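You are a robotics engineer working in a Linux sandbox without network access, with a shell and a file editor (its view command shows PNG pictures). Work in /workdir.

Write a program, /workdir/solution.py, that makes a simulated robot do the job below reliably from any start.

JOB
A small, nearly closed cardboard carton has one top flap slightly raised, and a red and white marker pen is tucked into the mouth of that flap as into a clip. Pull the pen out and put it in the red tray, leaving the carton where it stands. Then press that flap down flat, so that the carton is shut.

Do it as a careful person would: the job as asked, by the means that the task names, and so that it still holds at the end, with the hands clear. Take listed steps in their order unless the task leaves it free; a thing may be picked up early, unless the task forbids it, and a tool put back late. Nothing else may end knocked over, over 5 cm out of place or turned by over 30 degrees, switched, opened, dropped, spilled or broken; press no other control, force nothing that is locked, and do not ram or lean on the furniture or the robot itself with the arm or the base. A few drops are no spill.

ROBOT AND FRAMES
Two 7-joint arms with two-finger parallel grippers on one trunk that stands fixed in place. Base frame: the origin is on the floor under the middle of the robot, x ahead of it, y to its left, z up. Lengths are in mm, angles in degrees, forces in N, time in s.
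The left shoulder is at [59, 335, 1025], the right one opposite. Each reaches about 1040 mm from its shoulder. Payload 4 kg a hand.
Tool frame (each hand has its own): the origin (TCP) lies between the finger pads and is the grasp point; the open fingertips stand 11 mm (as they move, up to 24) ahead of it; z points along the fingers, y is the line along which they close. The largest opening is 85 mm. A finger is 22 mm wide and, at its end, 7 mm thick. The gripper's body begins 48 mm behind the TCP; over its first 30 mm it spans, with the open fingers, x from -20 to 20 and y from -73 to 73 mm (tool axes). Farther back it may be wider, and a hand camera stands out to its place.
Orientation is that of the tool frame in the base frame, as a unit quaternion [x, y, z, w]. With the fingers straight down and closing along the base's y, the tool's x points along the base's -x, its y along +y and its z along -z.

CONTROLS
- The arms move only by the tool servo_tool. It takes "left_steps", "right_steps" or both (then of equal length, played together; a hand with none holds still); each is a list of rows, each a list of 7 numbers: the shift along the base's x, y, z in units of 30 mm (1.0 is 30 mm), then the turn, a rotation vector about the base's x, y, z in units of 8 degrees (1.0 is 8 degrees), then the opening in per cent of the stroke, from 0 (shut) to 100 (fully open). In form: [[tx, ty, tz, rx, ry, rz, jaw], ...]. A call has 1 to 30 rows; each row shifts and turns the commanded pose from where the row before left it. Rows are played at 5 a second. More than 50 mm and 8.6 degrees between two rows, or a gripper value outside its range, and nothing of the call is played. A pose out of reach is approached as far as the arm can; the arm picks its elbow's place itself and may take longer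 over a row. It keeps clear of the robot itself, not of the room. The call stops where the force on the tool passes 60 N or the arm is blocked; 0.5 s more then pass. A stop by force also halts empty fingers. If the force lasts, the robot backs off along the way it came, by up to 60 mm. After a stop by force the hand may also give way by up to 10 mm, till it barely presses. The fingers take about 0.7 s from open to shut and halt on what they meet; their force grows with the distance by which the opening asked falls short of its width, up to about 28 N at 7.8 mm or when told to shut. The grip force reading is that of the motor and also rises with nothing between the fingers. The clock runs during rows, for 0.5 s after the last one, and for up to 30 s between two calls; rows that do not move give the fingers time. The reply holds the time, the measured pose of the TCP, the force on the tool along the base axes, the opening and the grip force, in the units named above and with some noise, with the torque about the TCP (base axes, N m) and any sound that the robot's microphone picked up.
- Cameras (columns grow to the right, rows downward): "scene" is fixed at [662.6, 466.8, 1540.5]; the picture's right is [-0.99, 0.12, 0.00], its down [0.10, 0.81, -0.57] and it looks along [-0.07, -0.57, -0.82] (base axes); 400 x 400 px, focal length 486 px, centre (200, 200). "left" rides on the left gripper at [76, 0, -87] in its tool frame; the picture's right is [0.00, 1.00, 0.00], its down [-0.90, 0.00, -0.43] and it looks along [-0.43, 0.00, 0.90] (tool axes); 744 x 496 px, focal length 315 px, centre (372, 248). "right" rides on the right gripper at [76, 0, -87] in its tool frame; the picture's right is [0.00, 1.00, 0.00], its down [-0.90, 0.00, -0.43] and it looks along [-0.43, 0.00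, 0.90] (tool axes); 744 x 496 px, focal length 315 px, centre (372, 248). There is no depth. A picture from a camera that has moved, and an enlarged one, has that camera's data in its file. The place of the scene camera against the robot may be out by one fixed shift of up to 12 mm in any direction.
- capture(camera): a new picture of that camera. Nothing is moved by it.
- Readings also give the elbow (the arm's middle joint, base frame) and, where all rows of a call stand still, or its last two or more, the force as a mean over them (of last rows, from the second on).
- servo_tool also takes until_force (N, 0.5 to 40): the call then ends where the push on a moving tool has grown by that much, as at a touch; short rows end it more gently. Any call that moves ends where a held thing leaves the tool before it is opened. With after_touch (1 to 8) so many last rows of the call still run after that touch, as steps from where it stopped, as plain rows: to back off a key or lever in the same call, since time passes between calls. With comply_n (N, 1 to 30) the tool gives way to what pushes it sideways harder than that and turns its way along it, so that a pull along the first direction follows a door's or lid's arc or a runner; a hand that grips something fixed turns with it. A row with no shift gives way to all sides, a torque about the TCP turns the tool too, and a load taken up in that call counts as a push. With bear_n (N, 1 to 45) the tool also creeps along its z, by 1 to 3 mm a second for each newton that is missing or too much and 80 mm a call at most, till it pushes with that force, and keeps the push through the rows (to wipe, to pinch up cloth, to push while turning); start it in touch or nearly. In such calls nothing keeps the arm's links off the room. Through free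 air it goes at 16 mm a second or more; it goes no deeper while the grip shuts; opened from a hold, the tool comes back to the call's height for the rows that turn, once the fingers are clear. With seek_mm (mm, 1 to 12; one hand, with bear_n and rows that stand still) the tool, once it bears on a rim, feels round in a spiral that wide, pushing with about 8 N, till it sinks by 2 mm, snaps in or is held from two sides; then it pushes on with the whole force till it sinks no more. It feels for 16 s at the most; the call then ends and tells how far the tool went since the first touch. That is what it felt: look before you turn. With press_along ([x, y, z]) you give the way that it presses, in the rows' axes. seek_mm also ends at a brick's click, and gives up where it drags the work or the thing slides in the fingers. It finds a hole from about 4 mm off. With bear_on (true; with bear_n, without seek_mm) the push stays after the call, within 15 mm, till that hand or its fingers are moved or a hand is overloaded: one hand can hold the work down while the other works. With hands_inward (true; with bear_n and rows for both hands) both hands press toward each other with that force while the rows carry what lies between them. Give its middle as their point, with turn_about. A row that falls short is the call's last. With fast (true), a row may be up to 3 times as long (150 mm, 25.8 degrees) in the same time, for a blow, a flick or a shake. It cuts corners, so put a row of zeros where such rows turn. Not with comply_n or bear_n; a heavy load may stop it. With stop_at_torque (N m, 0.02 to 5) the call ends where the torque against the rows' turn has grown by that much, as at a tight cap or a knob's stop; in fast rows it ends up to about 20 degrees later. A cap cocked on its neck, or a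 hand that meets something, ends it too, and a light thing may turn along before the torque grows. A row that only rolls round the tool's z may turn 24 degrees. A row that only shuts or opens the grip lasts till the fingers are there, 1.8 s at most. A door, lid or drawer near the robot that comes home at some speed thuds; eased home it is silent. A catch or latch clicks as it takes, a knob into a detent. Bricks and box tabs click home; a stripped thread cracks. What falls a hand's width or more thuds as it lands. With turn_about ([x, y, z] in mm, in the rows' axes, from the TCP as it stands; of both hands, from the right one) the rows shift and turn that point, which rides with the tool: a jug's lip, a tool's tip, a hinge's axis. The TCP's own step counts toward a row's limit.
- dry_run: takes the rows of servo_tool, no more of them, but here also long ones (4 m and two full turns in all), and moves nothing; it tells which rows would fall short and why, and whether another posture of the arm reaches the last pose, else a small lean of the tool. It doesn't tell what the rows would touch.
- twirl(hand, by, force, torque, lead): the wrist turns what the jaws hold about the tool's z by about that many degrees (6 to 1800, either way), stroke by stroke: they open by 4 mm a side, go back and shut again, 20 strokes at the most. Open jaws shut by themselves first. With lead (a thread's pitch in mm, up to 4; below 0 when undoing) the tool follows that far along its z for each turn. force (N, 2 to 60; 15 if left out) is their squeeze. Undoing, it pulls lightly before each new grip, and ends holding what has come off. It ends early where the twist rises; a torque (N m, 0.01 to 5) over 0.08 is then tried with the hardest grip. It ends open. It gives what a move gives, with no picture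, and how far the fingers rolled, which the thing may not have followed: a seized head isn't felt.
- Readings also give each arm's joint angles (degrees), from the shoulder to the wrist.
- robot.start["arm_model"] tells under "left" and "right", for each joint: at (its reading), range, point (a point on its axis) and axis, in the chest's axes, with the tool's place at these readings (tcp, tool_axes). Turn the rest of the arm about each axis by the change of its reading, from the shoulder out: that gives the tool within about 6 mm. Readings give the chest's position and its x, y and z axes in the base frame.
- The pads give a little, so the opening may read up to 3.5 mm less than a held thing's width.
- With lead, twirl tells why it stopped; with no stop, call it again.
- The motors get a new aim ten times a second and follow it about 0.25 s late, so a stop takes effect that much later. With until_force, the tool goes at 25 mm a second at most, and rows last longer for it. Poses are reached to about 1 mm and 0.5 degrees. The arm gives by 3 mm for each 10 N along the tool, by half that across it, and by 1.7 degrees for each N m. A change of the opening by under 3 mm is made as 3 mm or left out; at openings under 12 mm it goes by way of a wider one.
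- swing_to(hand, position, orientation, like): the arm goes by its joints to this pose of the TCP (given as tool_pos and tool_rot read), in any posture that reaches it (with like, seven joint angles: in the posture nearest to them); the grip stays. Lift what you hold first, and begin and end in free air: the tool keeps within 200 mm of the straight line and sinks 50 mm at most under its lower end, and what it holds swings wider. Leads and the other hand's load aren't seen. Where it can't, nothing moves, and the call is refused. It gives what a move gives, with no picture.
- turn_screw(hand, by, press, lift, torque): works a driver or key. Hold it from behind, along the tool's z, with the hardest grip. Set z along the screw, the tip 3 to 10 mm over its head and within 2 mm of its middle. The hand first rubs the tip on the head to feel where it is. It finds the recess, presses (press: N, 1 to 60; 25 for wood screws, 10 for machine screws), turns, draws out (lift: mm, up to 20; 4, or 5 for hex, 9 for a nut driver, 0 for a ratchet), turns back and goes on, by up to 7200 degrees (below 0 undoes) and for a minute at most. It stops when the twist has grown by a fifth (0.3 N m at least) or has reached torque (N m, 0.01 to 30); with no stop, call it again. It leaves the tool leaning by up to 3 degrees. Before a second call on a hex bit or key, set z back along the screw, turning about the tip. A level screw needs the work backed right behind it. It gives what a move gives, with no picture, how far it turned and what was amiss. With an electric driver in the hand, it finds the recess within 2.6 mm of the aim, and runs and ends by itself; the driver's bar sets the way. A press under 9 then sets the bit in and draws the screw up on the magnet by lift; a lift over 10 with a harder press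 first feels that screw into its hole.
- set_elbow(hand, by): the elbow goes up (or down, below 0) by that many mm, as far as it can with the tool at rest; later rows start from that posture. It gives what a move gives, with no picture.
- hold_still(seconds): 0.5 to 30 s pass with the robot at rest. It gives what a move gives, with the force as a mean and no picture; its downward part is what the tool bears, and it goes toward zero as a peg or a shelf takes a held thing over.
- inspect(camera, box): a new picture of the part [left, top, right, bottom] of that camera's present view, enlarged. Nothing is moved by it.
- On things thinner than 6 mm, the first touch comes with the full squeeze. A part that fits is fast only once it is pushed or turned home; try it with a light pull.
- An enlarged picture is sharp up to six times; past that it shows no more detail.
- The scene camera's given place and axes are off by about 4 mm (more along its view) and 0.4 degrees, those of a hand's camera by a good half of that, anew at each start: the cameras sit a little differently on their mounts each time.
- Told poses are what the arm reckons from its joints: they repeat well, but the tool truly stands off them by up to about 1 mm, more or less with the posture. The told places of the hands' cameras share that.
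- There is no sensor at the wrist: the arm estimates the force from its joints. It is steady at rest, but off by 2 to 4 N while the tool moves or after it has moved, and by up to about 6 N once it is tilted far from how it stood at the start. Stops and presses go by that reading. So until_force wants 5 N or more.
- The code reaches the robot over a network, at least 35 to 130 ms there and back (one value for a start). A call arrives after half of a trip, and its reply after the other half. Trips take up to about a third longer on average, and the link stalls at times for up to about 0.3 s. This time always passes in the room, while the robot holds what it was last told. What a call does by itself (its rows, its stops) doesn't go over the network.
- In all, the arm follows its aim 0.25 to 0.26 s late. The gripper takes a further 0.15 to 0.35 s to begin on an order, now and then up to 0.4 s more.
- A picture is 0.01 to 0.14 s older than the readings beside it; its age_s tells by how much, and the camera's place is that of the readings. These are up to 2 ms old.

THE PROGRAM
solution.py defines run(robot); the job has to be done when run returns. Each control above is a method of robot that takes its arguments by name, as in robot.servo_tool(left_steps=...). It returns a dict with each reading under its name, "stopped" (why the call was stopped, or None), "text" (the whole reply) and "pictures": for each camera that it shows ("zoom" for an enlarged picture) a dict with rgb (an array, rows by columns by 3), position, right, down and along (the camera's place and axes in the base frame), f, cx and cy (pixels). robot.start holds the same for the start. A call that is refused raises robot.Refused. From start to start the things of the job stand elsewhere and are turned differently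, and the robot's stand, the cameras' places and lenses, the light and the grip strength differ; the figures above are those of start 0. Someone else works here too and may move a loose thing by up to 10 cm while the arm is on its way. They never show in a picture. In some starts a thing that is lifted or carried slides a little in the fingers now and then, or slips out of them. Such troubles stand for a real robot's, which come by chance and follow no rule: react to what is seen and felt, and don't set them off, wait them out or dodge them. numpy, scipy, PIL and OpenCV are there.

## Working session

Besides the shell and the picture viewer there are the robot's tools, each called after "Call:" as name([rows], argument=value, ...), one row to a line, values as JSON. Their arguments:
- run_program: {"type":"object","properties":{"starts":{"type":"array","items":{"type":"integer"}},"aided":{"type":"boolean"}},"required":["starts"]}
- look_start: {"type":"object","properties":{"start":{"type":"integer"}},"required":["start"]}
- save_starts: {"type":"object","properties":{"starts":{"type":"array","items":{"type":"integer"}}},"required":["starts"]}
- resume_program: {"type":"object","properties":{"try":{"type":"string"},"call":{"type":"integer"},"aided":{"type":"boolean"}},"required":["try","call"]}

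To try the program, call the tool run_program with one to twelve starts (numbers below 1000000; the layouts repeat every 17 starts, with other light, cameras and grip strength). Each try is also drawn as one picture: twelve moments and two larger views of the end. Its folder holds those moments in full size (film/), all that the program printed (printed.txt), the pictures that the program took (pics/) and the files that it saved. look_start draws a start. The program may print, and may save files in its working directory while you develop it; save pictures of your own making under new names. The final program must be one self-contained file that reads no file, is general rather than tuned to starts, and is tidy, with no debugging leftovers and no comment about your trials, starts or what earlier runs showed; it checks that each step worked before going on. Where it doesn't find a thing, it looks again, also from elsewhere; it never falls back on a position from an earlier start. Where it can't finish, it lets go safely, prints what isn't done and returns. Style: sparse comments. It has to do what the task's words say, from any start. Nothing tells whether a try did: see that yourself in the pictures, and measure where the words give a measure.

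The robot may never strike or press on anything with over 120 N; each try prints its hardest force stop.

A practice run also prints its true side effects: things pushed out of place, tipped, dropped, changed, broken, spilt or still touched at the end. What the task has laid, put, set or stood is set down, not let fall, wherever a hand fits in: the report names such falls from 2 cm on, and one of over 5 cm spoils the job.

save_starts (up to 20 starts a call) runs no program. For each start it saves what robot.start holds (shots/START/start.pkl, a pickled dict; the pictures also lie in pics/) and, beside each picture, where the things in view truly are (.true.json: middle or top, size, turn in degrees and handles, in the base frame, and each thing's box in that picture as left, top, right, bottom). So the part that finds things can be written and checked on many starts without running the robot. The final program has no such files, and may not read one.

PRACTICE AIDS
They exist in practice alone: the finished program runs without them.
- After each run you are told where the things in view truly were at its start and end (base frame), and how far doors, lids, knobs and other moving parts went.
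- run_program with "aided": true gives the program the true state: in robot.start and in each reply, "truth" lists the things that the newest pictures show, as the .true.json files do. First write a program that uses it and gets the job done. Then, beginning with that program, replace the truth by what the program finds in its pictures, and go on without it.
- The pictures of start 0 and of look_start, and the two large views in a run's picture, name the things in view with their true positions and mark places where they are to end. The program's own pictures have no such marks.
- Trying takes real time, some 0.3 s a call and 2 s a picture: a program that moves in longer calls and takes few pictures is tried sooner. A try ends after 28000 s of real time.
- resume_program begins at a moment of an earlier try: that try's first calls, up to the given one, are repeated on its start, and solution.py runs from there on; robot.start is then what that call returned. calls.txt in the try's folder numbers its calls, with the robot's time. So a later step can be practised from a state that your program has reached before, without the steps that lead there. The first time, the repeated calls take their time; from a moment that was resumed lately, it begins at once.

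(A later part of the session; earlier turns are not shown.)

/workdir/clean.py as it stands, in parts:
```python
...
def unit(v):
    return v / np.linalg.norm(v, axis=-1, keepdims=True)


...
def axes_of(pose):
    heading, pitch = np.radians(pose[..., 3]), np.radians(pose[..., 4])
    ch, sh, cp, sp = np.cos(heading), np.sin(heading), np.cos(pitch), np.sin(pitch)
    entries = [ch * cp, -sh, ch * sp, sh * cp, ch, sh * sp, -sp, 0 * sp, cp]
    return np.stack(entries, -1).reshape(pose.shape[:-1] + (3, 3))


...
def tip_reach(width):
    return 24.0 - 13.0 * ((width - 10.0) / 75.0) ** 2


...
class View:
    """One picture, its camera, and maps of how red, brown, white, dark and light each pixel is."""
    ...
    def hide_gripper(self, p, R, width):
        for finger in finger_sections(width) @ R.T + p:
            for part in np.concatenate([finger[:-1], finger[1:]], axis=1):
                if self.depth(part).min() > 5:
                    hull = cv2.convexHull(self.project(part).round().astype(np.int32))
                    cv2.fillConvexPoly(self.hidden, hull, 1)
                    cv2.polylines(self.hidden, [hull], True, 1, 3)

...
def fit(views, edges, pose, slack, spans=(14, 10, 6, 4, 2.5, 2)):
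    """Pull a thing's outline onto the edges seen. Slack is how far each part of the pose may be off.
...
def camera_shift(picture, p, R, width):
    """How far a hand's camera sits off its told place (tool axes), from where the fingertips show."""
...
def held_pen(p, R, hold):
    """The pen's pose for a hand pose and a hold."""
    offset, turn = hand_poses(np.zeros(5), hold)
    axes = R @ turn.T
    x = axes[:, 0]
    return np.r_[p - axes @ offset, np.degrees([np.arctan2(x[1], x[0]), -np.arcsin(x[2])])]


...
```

View /workdir/hover_cmp.png

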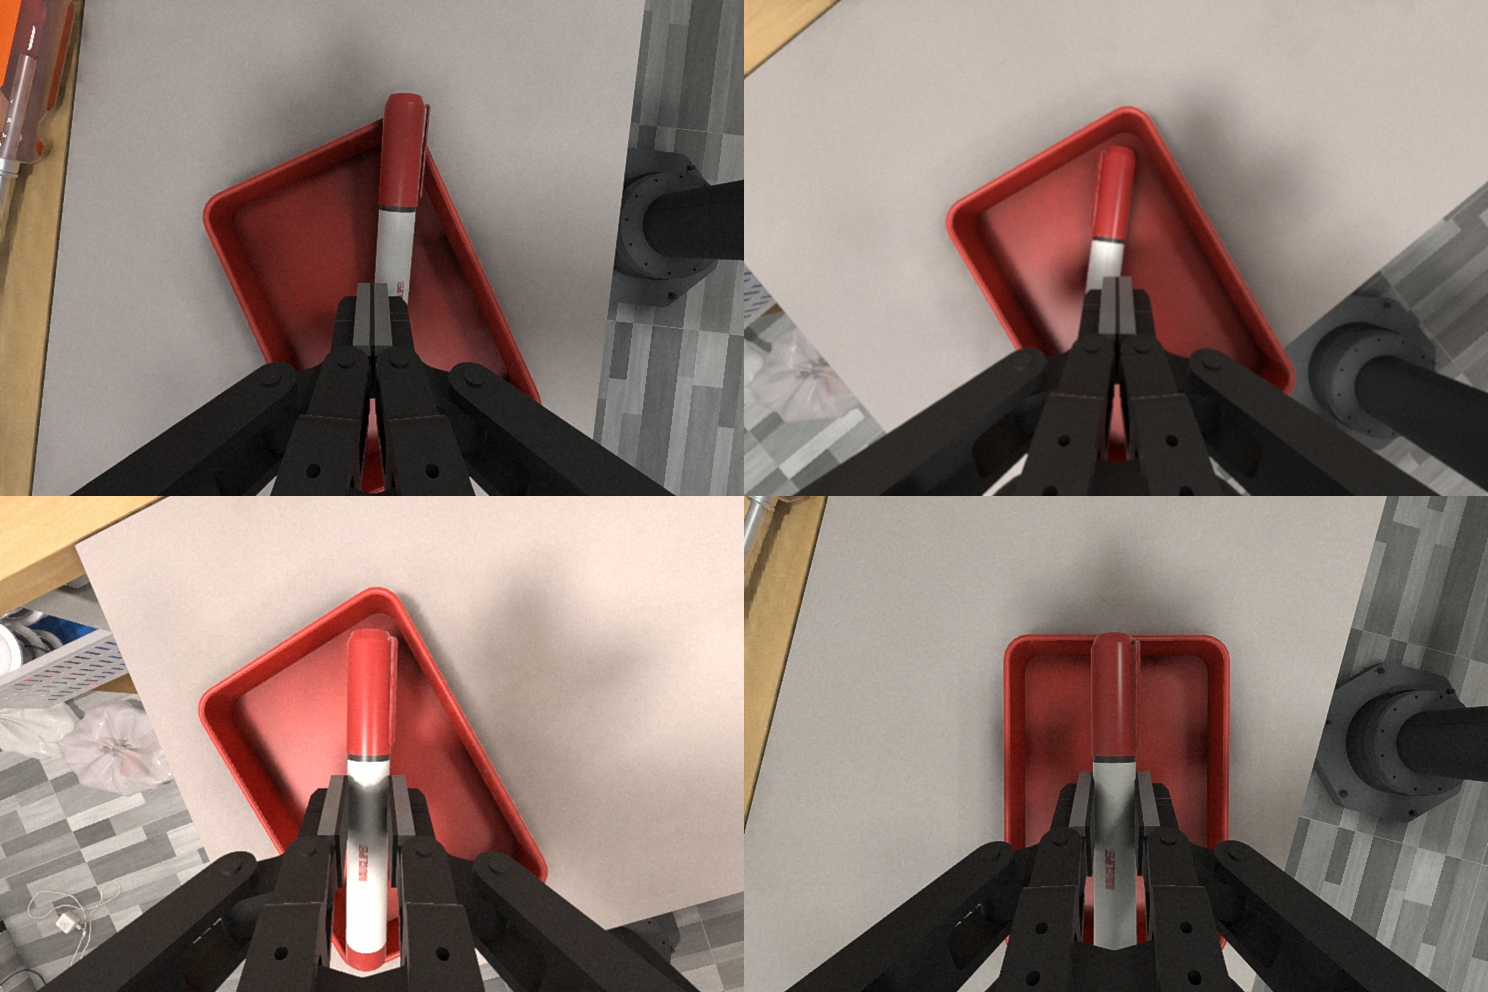

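Call:
run_program(starts=[7001,7002,7003,7004,7005,7006,7007,7008,7009,7010,7011,7012], aided=false)

```text
start 7001: the program ran to its end; ended at 81 s after 48 calls; force stops 0; side effects: none; picture: runs/018_start7001/film.png
truly, at the start (base frame, mm): marker pen middle [763.0, -93.0, 845.0], turned -90.0 degrees; red reject tray top [720.0, 333.0, 783.0], turned -9.0 degrees; screw carton back flap middle [794.0, -70.0, 845.0], turned to -65.0 degrees (shut -90.0, open 0.0); screw carton front flap middle [748.0, -70.0, 835.0], turned to -90.0 degrees (shut -90.0, open 5.0); screw carton right flap middle [770.0, -115.0, 832.0], turned to -90.0 degrees (shut -90.0, open 13.0); screw carton left flap middle [770.0, -25.0, 832.0], turned to -90.0 degrees (shut -90.0, open 0.0); screw carton middle [770.0, -70.0, 807.0], turned -90.0 degrees
truly, at the end (base frame, mm): marker pen middle [718.0, 332.0, 792.0], turned -40.0 degrees; red reject tray top [720.0, 333.0, 783.0], turned -9.0 degrees; screw carton back flap middle [792.0, -70.0, 835.0], turned to -90.0 degrees (shut -90.0, open 0.0); screw carton front flap middle [748.0, -70.0, 835.0], turned to -90.0 degrees (shut -90.0, open 5.0); screw carton right flap middle [770.0, -115.0, 832.0], turned to -90.0 degrees (shut -90.0, open 13.0); screw carton left flap middle [770.0, -24.0, 832.0], turned to -90.0 degrees (shut -90.0, open 0.0); screw carton middle [770.0, -70.0, 807.0], turned -90.0 degrees; screw middle [787.0, -89.0, 786.0], turned -78.0 degrees; cable gland middle [966.0, -192.0, 792.0], turned 125.0 degrees; red reject tray middle [720.0, 333.0, 795.0], turned -9.0 degrees; cross-head screwdriver middle [970.0, 184.0, 792.0], turned -96.0 degrees; screw middle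 [960.0, -270.0, 785.0], turned -87.0 degrees; screw middle [970.0, -258.0, 785.0], turned 158.0 degrees; screw middle [980.0, -280.0, 785.0], turned -2.0 degrees; screw middle [958.0, -313.0, 785.0], turned 88.0 degrees; socket box middle [1040.0, -200.0, 804.0], turned -87.0 degrees
truly, parts that move: screw carton back flap turns from -90 (shut) to 0 (open) degrees: -65 at the start, -90 to -65 on the way, -90 at the end; screw carton front flap turns from -90 (shut) to 5 (open) degrees: -90 at the start, -90 to -90 on the way, -90 at the end; screw carton right flap turns from -90 (shut) to 13 (open) degrees: -90 at the start, -90 to -90 on the way, -90 at the end; screw carton left flap turns from -90 (shut) to 0 (open) degrees: -90 at the start, -90 to -90 on the way, -90 at the end; socket lid turns from 0 (shut) to 115 (open) degrees: -0 at the start, -0 to -0 on the way, -0 at the end; socket lid turns from 0 (shut) to 115 (open) degrees: -0 at the start, -0 to -0 on the way, -0 at the end; socket lid turns from 0 (shut) to 115 (open) degrees: -0 at the start, -0 to -0 on the way, -0 at the end; gland carton front flap turns from -90 (shut) to 11 (open) degrees: 11 at the start, 11 to 11 on the way, 11 at the end
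Done: the pen is in the tray and the flap is shut.

start 7002: the program ran to its end; ended at 81 s after 48 calls; force stops 0; side effects: none; picture: runs/018_start7002/film.png
truly, at the start (base frame, mm): marker pen middle [763.0, -143.0, 845.0], turned -90.0 degrees; red reject tray top [761.0, 324.0, 783.0], turned -171.0 degrees; screw carton back flap middle [794.0, -120.0, 845.0], turned to -65.0 degrees (shut -90.0, open 0.0); screw carton front flap middle [748.0, -120.0, 835.0], turned to -90.0 degrees (shut -90.0, open 5.0); screw carton left flap middle [770.0, -74.0, 832.0], turned to -90.0 degrees (shut -90.0, open 0.0)
truly, at the end (base frame, mm): marker pen middle [761.0, 323.0, 792.0], turned -21.0 degrees; red reject tray top [761.0, 324.0, 783.0], turned -171.0 degrees; screw carton back flap middle [792.0, -120.0, 835.0], turned to -90.0 degrees (shut -90.0, open 0.0); screw carton front flap middle [748.0, -120.0, 835.0], turned to -90.0 degrees (shut -90.0, open 5.0); screw carton right flap middle [770.0, -165.0, 832.0], turned to -90.0 degrees (shut -90.0, open 13.0); screw carton left flap middle [770.0, -74.0, 832.0], turned to -90.0 degrees (shut -90.0, open 0.0); screw carton middle [770.0, -120.0, 807.0], turned -90.0 degrees; screw middle [787.0, -139.0, 786.0], turned -78.0 degrees; cable gland middle [966.0, -242.0, 792.0], turned 125.0 degrees; cross-head screwdriver middle [970.0, 134.0, 792.0], turned -96.0 degrees; screw middle [960.0, -319.0, 785.0], turned -87.0 degrees; screw middle [970.0, -307.0, 785.0], turned 158.0 degrees; red reject tray middle [761.0, 324.0, 795.0], turned -171.0 degrees; screw middle [980.0, -330.0, 785.0], turned -2.0 degrees; screw middle [958.0, -363.0, 785.0], turned 88.0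 degrees; socket box middle [1040.0, -250.0, 804.0], turned -87.0 degrees
truly, parts that move: screw carton back flap turns from -90 (shut) to 0 (open) degrees: -65 at the start, -90 to -65 on the way, -90 at the end; screw carton front flap turns from -90 (shut) to 5 (open) degrees: -90 at the start, -90 to -90 on the way, -90 at the end; screw carton left flap turns from -90 (shut) to 0 (open) degrees: -90 at the start, -90 to -90 on the way, -90 at the end; screw carton right flap turns from -90 (shut) to 13 (open) degrees: -90 at the start, -90 to -90 on the way, -90 at the end; socket lid turns from 0 (shut) to 115 (open) degrees: -0 at the start, -0 to -0 on the way, -0 at the end; gland carton front flap turns from -90 (shut) to 11 (open) degrees: 11 at the start, 11 to 11 on the way, 11 at the end; gasket carton front flap turns from -90 (shut) to 8 (open) degrees: 8 at the start, 8 to 8 on the way, 8 at the end; gasket carton right flap turns from -90 (shut) to 0 (open) degrees: 0 at the start, 0 to 0 on the way, 0 at the end
Done: the pen is in the tray and the flap is shut.

start 7003: the program ran to its end; ended at 87 s after 48 calls; force stops 0; side effects: none; picture: runs/018_start7003/film.png
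truly, at the start (base frame, mm): marker pen middle [713.0, -93.0, 845.0], turned -90.0 degrees; red reject tray top [756.0, 326.0, 783.0], turned 124.0 degrees; screw carton back flap middle [744.0, -70.0, 845.0], turned to -65.0 degrees (shut -90.0, open 0.0); screw carton left flap middle [720.0, -25.0, 832.0], turned to -90.0 degrees (shut -90.0, open 0.0); screw carton front flap middle [698.0, -70.0, 835.0], turned to -90.0 degrees (shut -90.0, open 5.0); red reject tray middle [756.0, 326.0, 795.0], turned 124.0 degrees; screw carton right flap middle [720.0, -115.0, 832.0], turned to -90.0 degrees (shut -90.0, open 13.0); screw carton middle [720.0, -70.0, 807.0], turned -90.0 degrees
truly, at the end (base frame, mm): marker pen middle [755.0, 327.0, 792.0], turned -86.0 degrees; red reject tray top [756.0, 326.0, 783.0], turned 124.0 degrees; screw carton back flap middle [742.0, -70.0, 835.0], turned to -90.0 degrees (shut -90.0, open 0.0); screw carton front flap middle [698.0, -70.0, 835.0], turned to -90.0 degrees (shut -90.0, open 5.0); screw carton right flap middle [720.0, -115.0, 832.0], turned to -90.0 degrees (shut -90.0, open 13.0); screw carton left flap middle [720.0, -24.0, 832.0], turned to -90.0 degrees (shut -90.0, open 0.0); screw carton middle [720.0, -70.0, 807.0], turned -90.0 degrees; screw middle [737.0, -89.0, 786.0], turned -78.0 degrees; cable gland middle [916.0, -192.0, 792.0], turned 125.0 degrees; cross-head screwdriver middle [920.0, 184.0, 792.0], turned -96.0 degrees; screw middle [910.0, -270.0, 785.0], turned -87.0 degrees; screw middle [920.0, -258.0, 785.0], turned 158.0 degrees; red reject tray middle [756.0, 326.0, 795.0], turned 124.0 degrees; screw middle [930.0, -280.0, 785.0], turned -2.0 degrees; screw middle [908.0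, -313.0, 785.0], turned 88.0 degrees; socket box middle [990.0, -200.0, 804.0], turned -87.0 degrees
truly, parts that move: screw carton back flap turns from -90 (shut) to 0 (open) degrees: -65 at the start, -90 to -65 on the way, -90 at the end; screw carton left flap turns from -90 (shut) to 0 (open) degrees: -90 at the start, -90 to -90 on the way, -90 at the end; screw carton front flap turns from -90 (shut) to 5 (open) degrees: -90 at the start, -90 to -90 on the way, -90 at the end; screw carton right flap turns from -90 (shut) to 13 (open) degrees: -90 at the start, -90 to -90 on the way, -90 at the end; socket lid turns from 0 (shut) to 115 (open) degrees: -0 at the start, -0 to -0 on the way, -0 at the end; gland carton front flap turns from -90 (shut) to 11 (open) degrees: 11 at the start, 11 to 11 on the way, 11 at the end; gasket carton front flap turns from -90 (shut) to 8 (open) degrees: 8 at the start, 8 to 8 on the way, 8 at the end; gasket carton right flap turns from -90 (shut) to 0 (open) degrees: 0 at the start, 0 to 0 on the way, 0 at the end
Done: the pen is in the tray and the flap is shut.

start 7004: the program ran to its end; ended at 84 s after 48 calls; force stops 0; side effects: none; picture: runs/018_start7004/film.png
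truly, at the start (base frame, mm): marker pen middle [763.0, -143.0, 845.0], turned -90.0 degrees; red reject tray top [795.0, 145.0, 783.0], turned 106.0 degrees; screw carton back flap middle [794.0, -120.0, 845.0], turned to -65.0 degrees (shut -90.0, open 0.0); screw carton front flap middle [748.0, -120.0, 835.0], turned to -90.0 degrees (shut -90.0, open 5.0); screw carton right flap middle [770.0, -165.0, 832.0], turned to -90.0 degrees (shut -90.0, open 13.0); screw carton left flap middle [770.0, -75.0, 832.0], turned to -90.0 degrees (shut -90.0, open 0.0); screw carton middle [770.0, -120.0, 807.0], turned -90.0 degrees; red reject tray middle [795.0, 145.0, 795.0], turned 106.0 degrees
truly, at the end (base frame, mm): marker pen middle [793.0, 146.0, 792.0], turned -74.0 degrees; red reject tray top [795.0, 145.0, 783.0], turned 106.0 degrees; screw carton back flap middle [792.0, -120.0, 835.0], turned to -90.0 degrees (shut -90.0, open 0.0); screw carton front flap middle [748.0, -120.0, 835.0], turned to -90.0 degrees (shut -90.0, open 5.0); screw carton left flap middle [770.0, -74.0, 832.0], turned to -90.0 degrees (shut -90.0, open 0.0); screw carton right flap middle [770.0, -165.0, 832.0], turned to -90.0 degrees (shut -90.0, open 13.0); screw carton middle [770.0, -120.0, 807.0], turned -90.0 degrees; screw middle [787.0, -139.0, 786.0], turned -78.0 degrees; red reject tray middle [795.0, 145.0, 795.0], turned 106.0 degrees; cable gland middle [966.0, -242.0, 792.0], turned 125.0 degrees; cross-head screwdriver middle [970.0, 134.0, 792.0], turned -96.0 degrees; screw middle [960.0, -320.0, 785.0], turned -87.0 degrees; screw middle [970.0, -308.0, 785.0], turned 158.0 degrees; screw middle [980.0, -330.0, 785.0], turned -2.0 degrees; screw middle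 [958.0, -363.0, 785.0], turned 88.0 degrees; socket box middle [1040.0, -250.0, 804.0], turned -87.0 degrees
truly, parts that move: screw carton back flap turns from -90 (shut) to 0 (open) degrees: -65 at the start, -90 to -65 on the way, -90 at the end; screw carton front flap turns from -90 (shut) to 5 (open) degrees: -90 at the start, -90 to -90 on the way, -90 at the end; screw carton right flap turns from -90 (shut) to 13 (open) degrees: -90 at the start, -90 to -90 on the way, -90 at the end; screw carton left flap turns from -90 (shut) to 0 (open) degrees: -90 at the start, -90 to -90 on the way, -90 at the end; socket lid turns from 0 (shut) to 115 (open) degrees: -0 at the start, -0 to -0 on the way, -0 at the end; gasket carton front flap turns from -90 (shut) to 8 (open) degrees: 8 at the start, 8 to 8 on the way, 8 at the end; gland carton front flap turns from -90 (shut) to 11 (open) degrees: 11 at the start, 11 to 11 on the way, 11 at the end; gland carton right flap turns from -90 (shut) to 0 (open) degrees: -3 at the start, -3 to -3 on the way, -3 at the end
Done: the pen is in the tray and the flap is shut.

start 7005: the program ran to its end; ended at 86 s after 48 calls; force stops 0; side effects: none; picture: runs/018_start7005/film.png
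truly, at the start (base frame, mm): marker pen middle [763.0, -143.0, 845.0], turned -90.0 degrees; red reject tray top [821.0, 59.0, 783.0], turned -148.0 degrees; screw carton back flap middle [794.0, -120.0, 845.0], turned to -65.0 degrees (shut -90.0, open 0.0); screw carton front flap middle [748.0, -120.0, 835.0], turned to -90.0 degrees (shut -90.0, open 5.0); screw carton right flap middle [770.0, -165.0, 832.0], turned to -90.0 degrees (shut -90.0, open 13.0); screw carton left flap middle [770.0, -75.0, 832.0], turned to -90.0 degrees (shut -90.0, open 0.0); screw carton middle [770.0, -120.0, 807.0], turned -90.0 degrees
truly, at the end (base frame, mm): marker pen middle [818.0, 56.0, 792.0], turned 1.0 degrees; red reject tray top [821.0, 59.0, 783.0], turned -148.0 degrees; screw carton back flap middle [792.0, -120.0, 835.0], turned to -90.0 degrees (shut -90.0, open 0.0); screw carton front flap middle [749.0, -120.0, 835.0], turned to -90.0 degrees (shut -90.0, open 5.0); screw carton right flap middle [770.0, -165.0, 832.0], turned to -90.0 degrees (shut -90.0, open 13.0); screw carton left flap middle [770.0, -74.0, 832.0], turned to -90.0 degrees (shut -90.0, open 0.0); screw carton middle [770.0, -120.0, 807.0], turned -90.0 degrees; screw middle [787.0, -139.0, 786.0], turned -78.0 degrees; red reject tray middle [821.0, 59.0, 795.0], turned -148.0 degrees; cable gland middle [966.0, -242.0, 792.0], turned 125.0 degrees; cross-head screwdriver middle [970.0, 134.0, 792.0], turned -96.0 degrees; screw middle [960.0, -320.0, 785.0], turned -87.0 degrees; screw middle [970.0, -308.0, 785.0], turned 158.0 degrees; screw middle [980.0, -330.0, 785.0], turned -2.0 degrees; screw middle [958.0, -363.0, 785.0], turned 88.0 degrees; socket box middle [1040.0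, -250.0, 804.0], turned -87.0 degrees
truly, parts that move: screw carton back flap turns from -90 (shut) to 0 (open) degrees: -65 at the start, -90 to -65 on the way, -90 at the end; screw carton front flap turns from -90 (shut) to 5 (open) degrees: -90 at the start, -90 to -90 on the way, -90 at the end; screw carton right flap turns from -90 (shut) to 13 (open) degrees: -90 at the start, -90 to -90 on the way, -90 at the end; screw carton left flap turns from -90 (shut) to 0 (open) degrees: -90 at the start, -90 to -90 on the way, -90 at the end; socket lid turns from 0 (shut) to 115 (open) degrees: -0 at the start, -0 to -0 on the way, -0 at the end; gasket carton front flap turns from -90 (shut) to 8 (open) degrees: 8 at the start, 8 to 8 on the way, 8 at the end; gasket carton right flap turns from -90 (shut) to 0 (open) degrees: 0 at the start, 0 to 0 on the way, 0 at the end; gland carton front flap turns from -90 (shut) to 11 (open) degrees: 11 at the start, 11 to 11 on the way, 11 at the end
Done: the pen is in the tray and the flap is shut.

start 7006: the program ran to its end; ended at 86 s after 48 calls; force stops 0; side effects: none; picture: runs/018_start7006/film.png
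truly, at the start (base frame, mm): marker pen middle [813.0, -143.0, 845.0], turned -90.0 degrees; red reject tray top [796.0, 179.0, 783.0], turned 169.0 degrees; screw carton back flap middle [844.0, -120.0, 845.0], turned to -65.0 degrees (shut -90.0, open 0.0); screw carton front flap middle [798.0, -120.0, 835.0], turned to -90.0 degrees (shut -90.0, open 5.0); screw carton right flap middle [820.0, -165.0, 832.0], turned to -90.0 degrees (shut -90.0, open 13.0); screw carton left flap middle [820.0, -75.0, 832.0], turned to -90.0 degrees (shut -90.0, open 0.0); screw carton middle [820.0, -120.0, 807.0], turned -90.0 degrees
truly, at the end (base frame, mm): marker pen middle [793.0, 173.0, 792.0], turned -42.0 degrees; red reject tray top [796.0, 179.0, 783.0], turned 169.0 degrees; screw carton back flap middle [842.0, -120.0, 835.0], turned to -90.0 degrees (shut -90.0, open 0.0); screw carton front flap middle [798.0, -120.0, 835.0], turned to -90.0 degrees (shut -90.0, open 5.0); screw carton right flap middle [820.0, -165.0, 832.0], turned to -90.0 degrees (shut -90.0, open 13.0); screw carton left flap middle [820.0, -74.0, 832.0], turned to -90.0 degrees (shut -90.0, open 0.0); screw carton middle [820.0, -120.0, 807.0], turned -90.0 degrees; screw middle [837.0, -139.0, 786.0], turned -78.0 degrees; red reject tray middle [796.0, 179.0, 795.0], turned 169.0 degrees; cable gland middle [1016.0, -242.0, 792.0], turned 125.0 degrees; cross-head screwdriver middle [1020.0, 134.0, 792.0], turned -96.0 degrees; screw middle [1010.0, -320.0, 785.0], turned -87.0 degrees; screw middle [1020.0, -308.0, 785.0], turned 158.0 degrees; screw middle [1030.0, -330.0, 785.0], turned -2.0 degrees; screw middle [1008.0, -363.0, 785.0], turned 88.0 degrees; socket box middle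 [1090.0, -250.0, 804.0], turned -87.0 degrees
truly, parts that move: screw carton back flap turns from -90 (shut) to 0 (open) degrees: -65 at the start, -90 to -65 on the way, -90 at the end; screw carton front flap turns from -90 (shut) to 5 (open) degrees: -90 at the start, -90 to -90 on the way, -90 at the end; screw carton right flap turns from -90 (shut) to 13 (open) degrees: -90 at the start, -90 to -90 on the way, -90 at the end; screw carton left flap turns from -90 (shut) to 0 (open) degrees: -90 at the start, -90 to -90 on the way, -90 at the end; gland carton front flap turns from -90 (shut) to 11 (open) degrees: 11 at the start, 11 to 11 on the way, 11 at the end; gasket carton front flap turns from -90 (shut) to 8 (open) degrees: 8 at the start, 8 to 8 on the way, 8 at the end; gland carton right flap turns from -90 (shut) to 0 (open) degrees: -3 at the start, -3 to -3 on the way, -3 at the end; gasket carton left flap turns from -90 (shut) to 0 (open) degrees: -15 at the start, -15 to -15 on the way, -15 at the end
Done: the pen is in the tray and the flap is shut.

start 7007: the program ran to its end; ended at 87 s after 50 calls; force stops 0; side effects: none; picture: runs/018_start7007/film.png
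truly, at the start (base frame, mm): marker pen middle [713.0, -143.0, 845.0], turned -90.0 degrees; red reject tray top [725.0, 213.0, 783.0], turned -39.0 degrees; screw carton back flap middle [744.0, -120.0, 845.0], turned to -65.0 degrees (shut -90.0, open 0.0); red reject tray middle [725.0, 213.0, 795.0], turned -39.0 degrees; screw carton left flap middle [720.0, -75.0, 832.0], turned to -90.0 degrees (shut -90.0, open 0.0); screw carton right flap middle [720.0, -165.0, 832.0], turned to -90.0 degrees (shut -90.0, open 13.0); screw carton front flap middle [698.0, -120.0, 835.0], turned to -90.0 degrees (shut -90.0, open 5.0); screw carton middle [720.0, -120.0, 807.0], turned -90.0 degrees
truly, at the end (base frame, mm): marker pen middle [730.0, 205.0, 792.0], turned -65.0 degrees; red reject tray top [725.0, 213.0, 783.0], turned -39.0 degrees; screw carton back flap middle [742.0, -120.0, 835.0], turned to -90.0 degrees (shut -90.0, open 0.0); screw carton front flap middle [698.0, -120.0, 835.0], turned to -90.0 degrees (shut -90.0, open 5.0); screw carton right flap middle [720.0, -165.0, 832.0], turned to -90.0 degrees (shut -90.0, open 13.0); screw carton left flap middle [720.0, -74.0, 832.0], turned to -90.0 degrees (shut -90.0, open 0.0); screw carton middle [720.0, -120.0, 807.0], turned -90.0 degrees; screw middle [737.0, -139.0, 786.0], turned -78.0 degrees; cable gland middle [916.0, -242.0, 792.0], turned 125.0 degrees; cross-head screwdriver middle [920.0, 134.0, 792.0], turned -96.0 degrees; screw middle [910.0, -320.0, 785.0], turned -87.0 degrees; screw middle [920.0, -308.0, 785.0], turned 158.0 degrees; red reject tray middle [725.0, 213.0, 795.0], turned -39.0 degrees; screw middle [930.0, -330.0, 785.0], turned -2.0 degrees; screw middle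 [908.0, -363.0, 785.0], turned 88.0 degrees; socket box middle [990.0, -250.0, 804.0], turned -87.0 degrees
truly, parts that move: screw carton back flap turns from -90 (shut) to 0 (open) degrees: -65 at the start, -90 to -65 on the way, -90 at the end; screw carton left flap turns from -90 (shut) to 0 (open) degrees: -90 at the start, -90 to -90 on the way, -90 at the end; screw carton right flap turns from -90 (shut) to 13 (open) degrees: -90 at the start, -90 to -90 on the way, -90 at the end; screw carton front flap turns from -90 (shut) to 5 (open) degrees: -90 at the start, -90 to -90 on the way, -90 at the end; socket lid turns from 0 (shut) to 115 (open) degrees: -0 at the start, -0 to -0 on the way, -0 at the end; gasket carton front flap turns from -90 (shut) to 8 (open) degrees: 8 at the start, 8 to 8 on the way, 8 at the end; gland carton right flap turns from -90 (shut) to 0 (open) degrees: -3 at the start, -3 to -3 on the way, -3 at the end; gasket carton left flap turns from -90 (shut) to 0 (open) degrees: -15 at the start, -15 to -15 on the way, -15 at the end
Trying again: the pen slipped out of the fingers.
Done: the pen is in the tray and the flap is shut.

start 7008: the program ran to its end; ended at 82 s after 48 calls; force stops 0; side effects: none; picture: runs/018_start7008/film.png
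truly, at the start (base frame, mm): marker pen middle [813.0, -193.0, 845.0], turned -90.0 degrees; red reject tray top [856.0, 104.0, 783.0], turned 8.0 degrees; screw carton back flap middle [844.0, -170.0, 845.0], turned to -65.0 degrees (shut -90.0, open 0.0)
truly, at the end (base frame, mm): marker pen middle [856.0, 103.0, 792.0], turned -22.0 degrees; red reject tray top [856.0, 104.0, 783.0], turned 8.0 degrees; screw carton back flap middle [842.0, -170.0, 835.0], turned to -90.0 degrees (shut -90.0, open 0.0); screw carton front flap middle [799.0, -170.0, 835.0], turned to -90.0 degrees (shut -90.0, open 5.0); screw carton right flap middle [820.0, -215.0, 832.0], turned to -90.0 degrees (shut -90.0, open 13.0); screw carton left flap middle [820.0, -124.0, 832.0], turned to -90.0 degrees (shut -90.0, open 0.0); screw carton middle [820.0, -170.0, 807.0], turned -90.0 degrees; screw middle [837.0, -189.0, 786.0], turned -78.0 degrees; red reject tray middle [856.0, 104.0, 795.0], turned 8.0 degrees; cable gland middle [1016.0, -292.0, 792.0], turned 125.0 degrees; cross-head screwdriver middle [1020.0, 84.0, 792.0], turned -96.0 degrees; screw middle [1010.0, -370.0, 785.0], turned -87.0 degrees; screw middle [1020.0, -358.0, 785.0], turned 158.0 degrees; screw middle [1030.0, -380.0, 785.0], turned -2.0 degrees; screw middle [1008.0, -413.0, 785.0], turned 88.0 degrees; socket box middle [1090.0, -300.0, 804.0], turned -87.0 degrees
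truly, parts that move: screw carton back flap turns from -90 (shut) to 0 (open) degrees: -65 at the start, -90 to -65 on the way, -90 at the end; screw carton front flap turns from -90 (shut) to 5 (open) degrees: -90 at the start, -90 to -90 on the way, -90 at the end; screw carton right flap turns from -90 (shut) to 13 (open) degrees: -90 at the start, -90 to -90 on the way, -90 at the end; screw carton left flap turns from -90 (shut) to 0 (open) degrees: -90 at the start, -90 to -90 on the way, -90 at the end; socket lid turns from 0 (shut) to 115 (open) degrees: -0 at the start, -0 to -0 on the way, -0 at the end; gasket carton front flap turns from -90 (shut) to 8 (open) degrees: 8 at the start, 8 to 8 on the way, 8 at the end; gland carton front flap turns from -90 (shut) to 11 (open) degrees: 11 at the start, 11 to 11 on the way, 11 at the end
Done: the pen is in the tray and the flap is shut.

start 7009: the program ran to its end; ended at 85 s after 48 calls; force stops 0; side effects: none; picture: runs/018_start7009/film.png
truly, at the start (base frame, mm): marker pen middle [763.0, -193.0, 845.0], turned -90.0 degrees; red reject tray top [733.0, 56.0, 783.0], turned 8.0 degrees; screw carton back flap middle [794.0, -170.0, 845.0], turned to -65.0 degrees (shut -90.0, open 0.0); screw carton front flap middle [748.0, -170.0, 835.0], turned to -90.0 degrees (shut -90.0, open 5.0); screw carton right flap middle [770.0, -215.0, 832.0], turned to -90.0 degrees (shut -90.0, open 13.0); red reject tray middle [733.0, 56.0, 795.0], turned 8.0 degrees; screw carton left flap middle [770.0, -125.0, 832.0], turned to -90.0 degrees (shut -90.0, open 0.0); screw carton middle [770.0, -170.0, 807.0], turned -90.0 degrees
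truly, at the end (base frame, mm): marker pen middle [732.0, 61.0, 793.0], turned -23.0 degrees; red reject tray top [733.0, 56.0, 783.0], turned 8.0 degrees; screw carton back flap middle [792.0, -170.0, 835.0], turned to -90.0 degrees (shut -90.0, open 0.0); screw carton front flap middle [748.0, -170.0, 835.0], turned to -90.0 degrees (shut -90.0, open 5.0); screw carton left flap middle [770.0, -124.0, 832.0], turned to -90.0 degrees (shut -90.0, open 0.0); screw carton right flap middle [770.0, -215.0, 832.0], turned to -90.0 degrees (shut -90.0, open 13.0); screw carton middle [770.0, -170.0, 807.0], turned -90.0 degrees; screw middle [787.0, -189.0, 786.0], turned -78.0 degrees; red reject tray middle [733.0, 56.0, 795.0], turned 8.0 degrees; cable gland middle [966.0, -292.0, 792.0], turned 125.0 degrees; cross-head screwdriver middle [970.0, 84.0, 792.0], turned -96.0 degrees; screw middle [960.0, -370.0, 785.0], turned -87.0 degrees; screw middle [970.0, -358.0, 785.0], turned 158.0 degrees; screw middle [980.0, -380.0, 785.0], turned -2.0 degrees; screw middle [958.0, -413.0, 785.0], turned 88.0 degrees; socket box middle [1040.0, -300.0, 804.0], turned -87.0 degrees
truly, parts that move: screw carton back flap turns from -90 (shut) to 0 (open) degrees: -65 at the start, -90 to -65 on the way, -90 at the end; screw carton front flap turns from -90 (shut) to 5 (open) degrees: -90 at the start, -90 to -90 on the way, -90 at the end; screw carton right flap turns from -90 (shut) to 13 (open) degrees: -90 at the start, -90 to -90 on the way, -90 at the end; screw carton left flap turns from -90 (shut) to 0 (open) degrees: -90 at the start, -90 to -90 on the way, -90 at the end; socket lid turns from 0 (shut) to 115 (open) degrees: -0 at the start, -0 to -0 on the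 way, -0 at the end; gasket carton front flap turns from -90 (shut) to 8 (open) degrees: 8 at the start, 8 to 8 on the way, 8 at the end; gland carton front flap turns from -90 (shut) to 11 (open) degrees: 11 at the start, 11 to 11 on the way, 11 at the end; gasket carton right flap turns from -90 (shut) to 0 (open) degrees: 0 at the start, 0 to 0 on the way, 0 at the end
Done: the pen is in the tray and the flap is shut.

start 7010: the program ran to its end; ended at 87 s after 48 calls; force stops 0; side effects: none; picture: runs/018_start7010/film.png
truly, at the start (base frame, mm): marker pen middle [713.0, -93.0, 845.0], turned -90.0 degrees; red reject tray top [766.0, 223.0, 783.0], turned -84.0 degrees; screw carton back flap middle [744.0, -70.0, 845.0], turned to -65.0 degrees (shut -90.0, open 0.0); screw carton left flap middle [720.0, -25.0, 832.0], turned to -90.0 degrees (shut -90.0, open 0.0); screw carton front flap middle [698.0, -70.0, 835.0], turned to -90.0 degrees (shut -90.0, open 5.0); screw carton right flap middle [720.0, -115.0, 832.0], turned to -90.0 degrees (shut -90.0, open 13.0); red reject tray middle [766.0, 223.0, 795.0], turned -84.0 degrees
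truly, at the end (base frame, mm): marker pen middle [764.0, 224.0, 792.0], turned -84.0 degrees; red reject tray top [766.0, 223.0, 783.0], turned -84.0 degrees; screw carton back flap middle [742.0, -70.0, 835.0], turned to -90.0 degrees (shut -90.0, open 0.0); screw carton front flap middle [698.0, -70.0, 835.0], turned to -90.0 degrees (shut -90.0, open 5.0); screw carton right flap middle [720.0, -115.0, 832.0], turned to -90.0 degrees (shut -90.0, open 13.0); screw carton left flap middle [720.0, -24.0, 832.0], turned to -90.0 degrees (shut -90.0, open 0.0); screw carton middle [720.0, -70.0, 807.0], turned -90.0 degrees; screw middle [737.0, -89.0, 786.0], turned -78.0 degrees; cable gland middle [916.0, -192.0, 792.0], turned 125.0 degrees; red reject tray middle [766.0, 223.0, 795.0], turned -84.0 degrees; cross-head screwdriver middle [920.0, 184.0, 792.0], turned -96.0 degrees; screw middle [910.0, -270.0, 785.0], turned -87.0 degrees; screw middle [920.0, -258.0, 785.0], turned 158.0 degrees; screw middle [930.0, -280.0, 785.0], turned -2.0 degrees; screw middle [908.0, -313.0, 785.0], turned 88.0 degrees; socket box middle [990.0, -200.0, 804.0], turned -87.0 degrees
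truly, parts that move: screw carton back flap turns from -90 (shut) to 0 (open) degrees: -65 at the start, -90 to -65 on the way, -90 at the end; screw carton left flap turns from -90 (shut) to 0 (open) degrees: -90 at the start, -90 to -90 on the way, -90 at the end; screw carton front flap turns from -90 (shut) to 5 (open) degrees: -90 at the start, -90 to -90 on the way, -90 at the end; screw carton right flap turns from -90 (shut) to 13 (open) degrees: -90 at the start, -90 to -90 on the way, -90 at the end; socket lid turns from 0 (shut) to 115 (open) degrees: -0 at the start, -0 to -0 on the way, -0 at the end; socket lid turns from 0 (shut) to 115 (open) degrees: -0 at the start, -0 to -0 on the way, -0 at the end; socket lid turns from 0 (shut) to 115 (open) degrees: -0 at the start, -0 to -0 on the way, -0 at the end; gasket carton front flap turns from -90 (shut) to 8 (open) degrees: 8 at the start, 8 to 8 on the way, 8 at the end
Done: the pen is in the tray and the flap is shut.

start 7011: the program ran to its end; ended at 81 s after 48 calls; force stops 0; side effects: none; picture: runs/018_start7011/film.png
truly, at the start (base frame, mm): marker pen middle [763.0, -143.0, 845.0], turned -90.0 degrees; red reject tray top [790.0, 195.0, 783.0], turned 123.0 degrees; screw carton back flap middle [794.0, -120.0, 845.0], turned to -65.0 degrees (shut -90.0, open 0.0); screw carton front flap middle [748.0, -120.0, 835.0], turned to -90.0 degrees (shut -90.0, open 5.0)
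truly, at the end (base frame, mm): marker pen middle [792.0, 195.0, 793.0], turned -76.0 degrees; red reject tray top [790.0, 195.0, 783.0], turned 123.0 degrees; screw carton back flap middle [792.0, -120.0, 835.0], turned to -90.0 degrees (shut -90.0, open 0.0); screw carton front flap middle [748.0, -120.0, 835.0], turned to -90.0 degrees (shut -90.0, open 5.0); screw carton right flap middle [770.0, -165.0, 832.0], turned to -90.0 degrees (shut -90.0, open 13.0); screw carton left flap middle [770.0, -74.0, 832.0], turned to -90.0 degrees (shut -90.0, open 0.0); screw carton middle [770.0, -120.0, 807.0], turned -90.0 degrees; screw middle [787.0, -139.0, 786.0], turned -78.0 degrees; cable gland middle [966.0, -242.0, 792.0], turned 125.0 degrees; red reject tray middle [790.0, 195.0, 795.0], turned 123.0 degrees; cross-head screwdriver middle [970.0, 134.0, 792.0], turned -96.0 degrees; screw middle [960.0, -319.0, 785.0], turned -87.0 degrees; screw middle [970.0, -307.0, 785.0], turned 158.0 degrees; screw middle [980.0, -330.0, 785.0], turned -2.0 degrees; screw middle [958.0, -363.0, 785.0], turned 88.0 degrees; socket box middle [1040.0, -250.0, 804.0], turned -87.0 degrees
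truly, parts that move: screw carton back flap turns from -90 (shut) to 0 (open) degrees: -65 at the start, -90 to -65 on the way, -90 at the end; screw carton front flap turns from -90 (shut) to 5 (open) degrees: -90 at the start, -90 to -90 on the way, -90 at the end; screw carton right flap turns from -90 (shut) to 13 (open) degrees: -90 at the start, -90 to -90 on the way, -90 at the end; screw carton left flap turns from -90 (shut) to 0 (open) degrees: -90 at the start, -90 to -90 on the way, -90 at the end; socket lid turns from 0 (shut) to 115 (open) degrees: -0 at the start, -0 to -0 on the way, -0 at the end; gasket carton front flap turns from -90 (shut) to 8 (open) degrees: 8 at the start, 8 to 8 on the way, 8 at the end; gland carton front flap turns from -90 (shut) to 11 (open) degrees: 11 at the start, 11 to 11 on the way, 11 at the end; gasket carton right flap turns from -90 (shut) to 0 (open) degrees: 0 at the start, 0 to 0 on the way, 0 at the end
Done: the pen is in the tray and the flap is shut.

start 7012: the program ran to its end; ended at 86 s after 49 calls; force stops 0; side effects: none; picture: runs/018_start7012/film.png
truly, at the start (base frame, mm): marker pen middle [763.0, -143.0, 845.0], turned -90.0 degrees; red reject tray top [733.0, 184.0, 783.0], turned -24.0 degrees; screw carton back flap middle [794.0, -120.0, 845.0], turned to -65.0 degrees (shut -90.0, open 0.0); red reject tray middle [733.0, 184.0, 795.0], turned -24.0 degrees; screw carton front flap middle [748.0, -120.0, 835.0], turned to -90.0 degrees (shut -90.0, open 5.0); screw carton right flap middle [770.0, -165.0, 832.0], turned to -90.0 degrees (shut -90.0, open 13.0); screw carton left flap middle [770.0, -75.0, 832.0], turned to -90.0 degrees (shut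 -90.0, open 0.0); screw carton middle [770.0, -120.0, 807.0], turned -90.0 degrees
truly, at the end (base frame, mm): marker pen middle [729.0, 182.0, 792.0], turned -54.0 degrees; red reject tray top [733.0, 184.0, 783.0], turned -24.0 degrees; screw carton back flap middle [792.0, -120.0, 835.0], turned to -90.0 degrees (shut -90.0, open 0.0); screw carton front flap middle [748.0, -120.0, 835.0], turned to -90.0 degrees (shut -90.0, open 5.0); screw carton left flap middle [770.0, -74.0, 832.0], turned to -90.0 degrees (shut -90.0, open 0.0); screw carton right flap middle [770.0, -165.0, 832.0], turned to -90.0 degrees (shut -90.0, open 13.0); screw carton middle [770.0, -120.0, 807.0], turned -90.0 degrees; screw middle [787.0, -139.0, 786.0], turned -78.0 degrees; red reject tray middle [733.0, 184.0, 795.0], turned -24.0 degrees; cable gland middle [966.0, -242.0, 792.0], turned 125.0 degrees; cross-head screwdriver middle [970.0, 134.0, 792.0], turned -96.0 degrees; screw middle [960.0, -320.0, 785.0], turned -87.0 degrees; screw middle [970.0, -308.0, 785.0], turned 158.0 degrees; screw middle [980.0, -330.0, 785.0], turned -2.0 degrees; screw middle [958.0, -363.0, 785.0], turned 88.0 degrees; socket box middle [1040.0, -250.0, 804.0], turned -87.0 degrees
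truly, parts that move: screw carton back flap turns from -90 (shut) to 0 (open) degrees: -65 at the start, -90 to -65 on the way, -90 at the end; screw carton front flap turns from -90 (shut) to 5 (open) degrees: -90 at the start, -90 to -90 on the way, -90 at the end; screw carton right flap turns from -90 (shut) to 13 (open) degrees: -90 at the start, -90 to -90 on the way, -90 at the end; screw carton left flap turns from -90 (shut) to 0 (open) degrees: -90 at the start, -90 to -90 on the way, -90 at the end; socket lid turns from 0 (shut) to 115 (open) degrees: -0 at the start, -0 to -0 on the way, -0 at the end; gland carton front flap turns from -90 (shut) to 11 (open) degrees: 11 at the start, 11 to 11 on the way, 11 at the end; gasket carton front flap turns from -90 (shut) to 8 (open) degrees: 8 at the start, 8 to 8 on the way, 8 at the end; gland carton right flap turns from -90 (shut) to 0 (open) degrees: -3 at the start, -3 to -3 on the way, -3 at the end
Done: the pen is in the tray and the flap is shut.
```

```bash
cd /workdir && cat > t_creep.py <<'E'
import glob, json, numpy as np
from PIL import Image
import clean as S
np.set_printoptions(precision=1, suppress=True, legacy='1.25')
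C = np.array([[0,1,0],[-0.90,0,-0.43],[-0.43,0,0.90]], float); C = S.unit(C)
def load(f):
    d = json.load(open(f[:-3]+'json')); d['rgb'] = np.asarray(Image.open(f).convert('RGB')); return d
for run in sorted(glob.glob('runs/01[678]_*')):
    fs = sorted(glob.glob(run+'/pics/*_left.png'))
    pic = load(fs[4])
    if 'position' not in pic: print(pic.keys()); break
    A = np.array([pic['right'], pic['down'], pic['along']]); R = A.T @ C
    p = np.array(pic['position']) - R @ [76,0,-87]
    s0 = load(fs[0]); A0 = np.array([s0['right'], s0['down'], s0['along']]); R0 = A0.T @ C
    sh, _ = S.camera_shift(s0, np.array(s0['position']) - R0 @ [76,0,-87], R0, 85.1)
    v = S.View(pic, R @ sh); v.hide_gripper(p, R, 16.5)
    g = S.held_pen(p, R, np.array([-2, 11, -25, 0, 0.]))
    pose, share = S.fit([v], S.pen_edges, g, (10,10,10,10,10), spans=(6,4,2.5,2))
    mid = (pose[:3]-p) @ R; ax = S.axes_of(pose)[:,0] @ R
    at = mid - ax*mid[0]/ax[0]
    print(run[9:], 'share %.2f' % share, 'depth behind tips %.1f' % (S.tip_reach(17)-at[2]), 'along %.1f' % (-mid[0]/ax[0]), 'pitch %.1f' % pose[4])
E
python t_creep.py; cmp solution.py clean.py && cmp solution.py runs/018_start7012/solution.py && echo same
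```

```text
start101 share 0.30 depth behind tips 13.7 along -2.1 pitch 0.4
start102 share 0.45 depth behind tips 12.8 along -0.6 pitch -0.1
start103 share 0.27 depth behind tips 12.8 along -1.7 pitch 2.0
start104 share 0.29 depth behind tips 12.9 along -1.0 pitch 0.6
start105 share 0.04 depth behind tips 11.5 along -2.2 pitch 5.4
start106 share 0.22 depth behind tips 10.0 along -2.7 pitch -4.4
start107 share 0.32 depth behind tips 9.9 along -1.8 pitch -0.6
start108 share 0.48 depth behind tips 10.8 along -2.5 pitch -2.0
start109 share 0.50 depth behind tips 14.8 along 0.0 pitch 2.3
start110 share 0.40 depth behind tips 14.3 along -0.4 pitch 0.4
start111 share 0.32 depth behind tips 19.7 along 1.4 pitch 1.7
start112 share 0.46 depth behind tips 13.3 along -2.5 pitch -0.8
start113 share 0.46 depth behind tips 19.1 along 3.2 pitch 3.1
start114 share 0.28 depth behind tips 21.1 along 4.7 pitch 9.3
start115 share 0.43 depth behind tips 11.8 along -1.2 pitch -0.9
start116 share 0.16 depth behind tips 9.9 along -6.7 pitch 0.5
start117 share 0.03 depth behind tips 10.9 along -2.0 pitch 5.4
start2024 share 0.38 depth behind tips 12.2 along -4.3 pitch -3.3
start31337 share 0.33 depth behind tips 11.1 along -2.9 pitch -0.8
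start500000 share 0.44 depth behind tips 10.7 along -3.4 pitch 2.6
start987654 share 0.39 depth behind tips -19.0 along -19.5 pitch -2.0
start7001 share 0.23 depth behind tips 10.1 along -2.7 pitch -4.1
start7002 share 0.33 depth behind tips 11.5 along -2.2 pitch 2.2
start7003 share 0.39 depth behind tips 20.1 along 4.5 pitch 6.6
start7004 share 0.60 depth behind tips 14.1 along -0.7 pitch -0.3
start7005 share 0.26 depth behind tips 12.0 along -2.3 pitch 1.1
start7006 share 0.36 depth behind tips 13.6 along 0.3 pitch 2.1
start7007 share 0.34 depth behind tips 5.9 along 1.9 pitch -1.8
start7008 share 0.43 depth behind tips 18.2 along 2.2 pitch 9.8
start7009 share 0.25 depth behind tips 13.9 along -0.7 pitch 1.2
start7010 share 0.41 depth behind tips 15.5 along -0.6 pitch 4.8
start7011 share 0.48 depth behind tips 15.3 along -0.3 pitch 0.9
start7012 share 0.31 depth behind tips 14.8 along -1.6 pitch 0.4
same
```

View /workdir/runs/018_start7007/film.png

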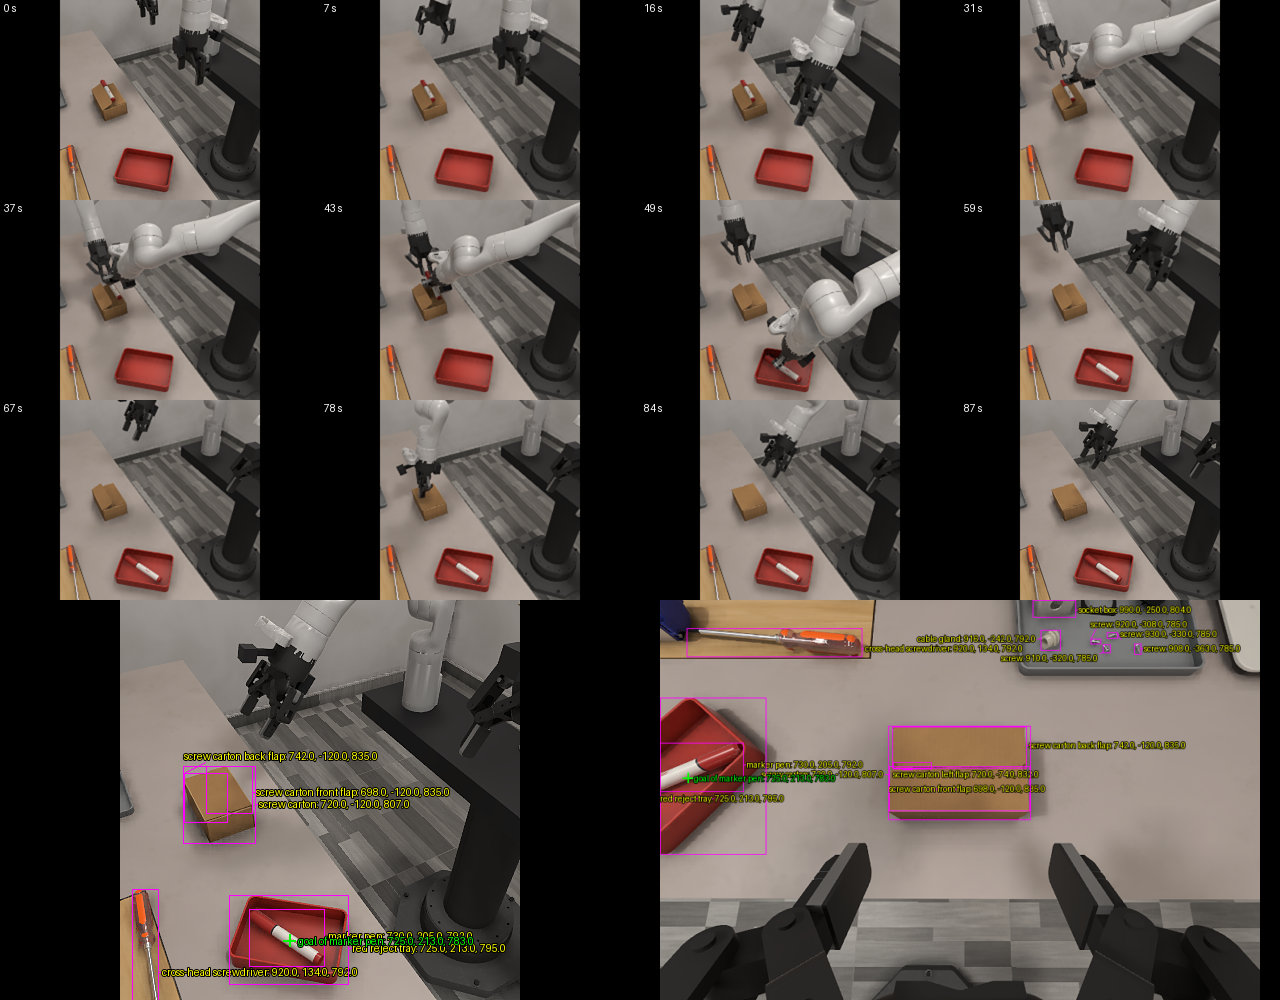

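```bash
cd /workdir && python -c "
import glob
from PIL import Image, ImageDraw
runs=sorted(glob.glob('runs/01[678]_*'))
im=Image.new('RGB',(130*11,400*3))
for i,r in enumerate(runs):
    f=sorted(glob.glob(r+'/pics/*_left.png'))[4]
    c=Image.open(f).convert('RGB').crop((307,90,437,490)); ImageDraw.Draw(c).text((2,2),r[14:],fill=(0,0,255))
    im.paste(c,(130*(i%11),400*(i//11)))
im.save('hover_all.png')"
```

```text
(no output)
```

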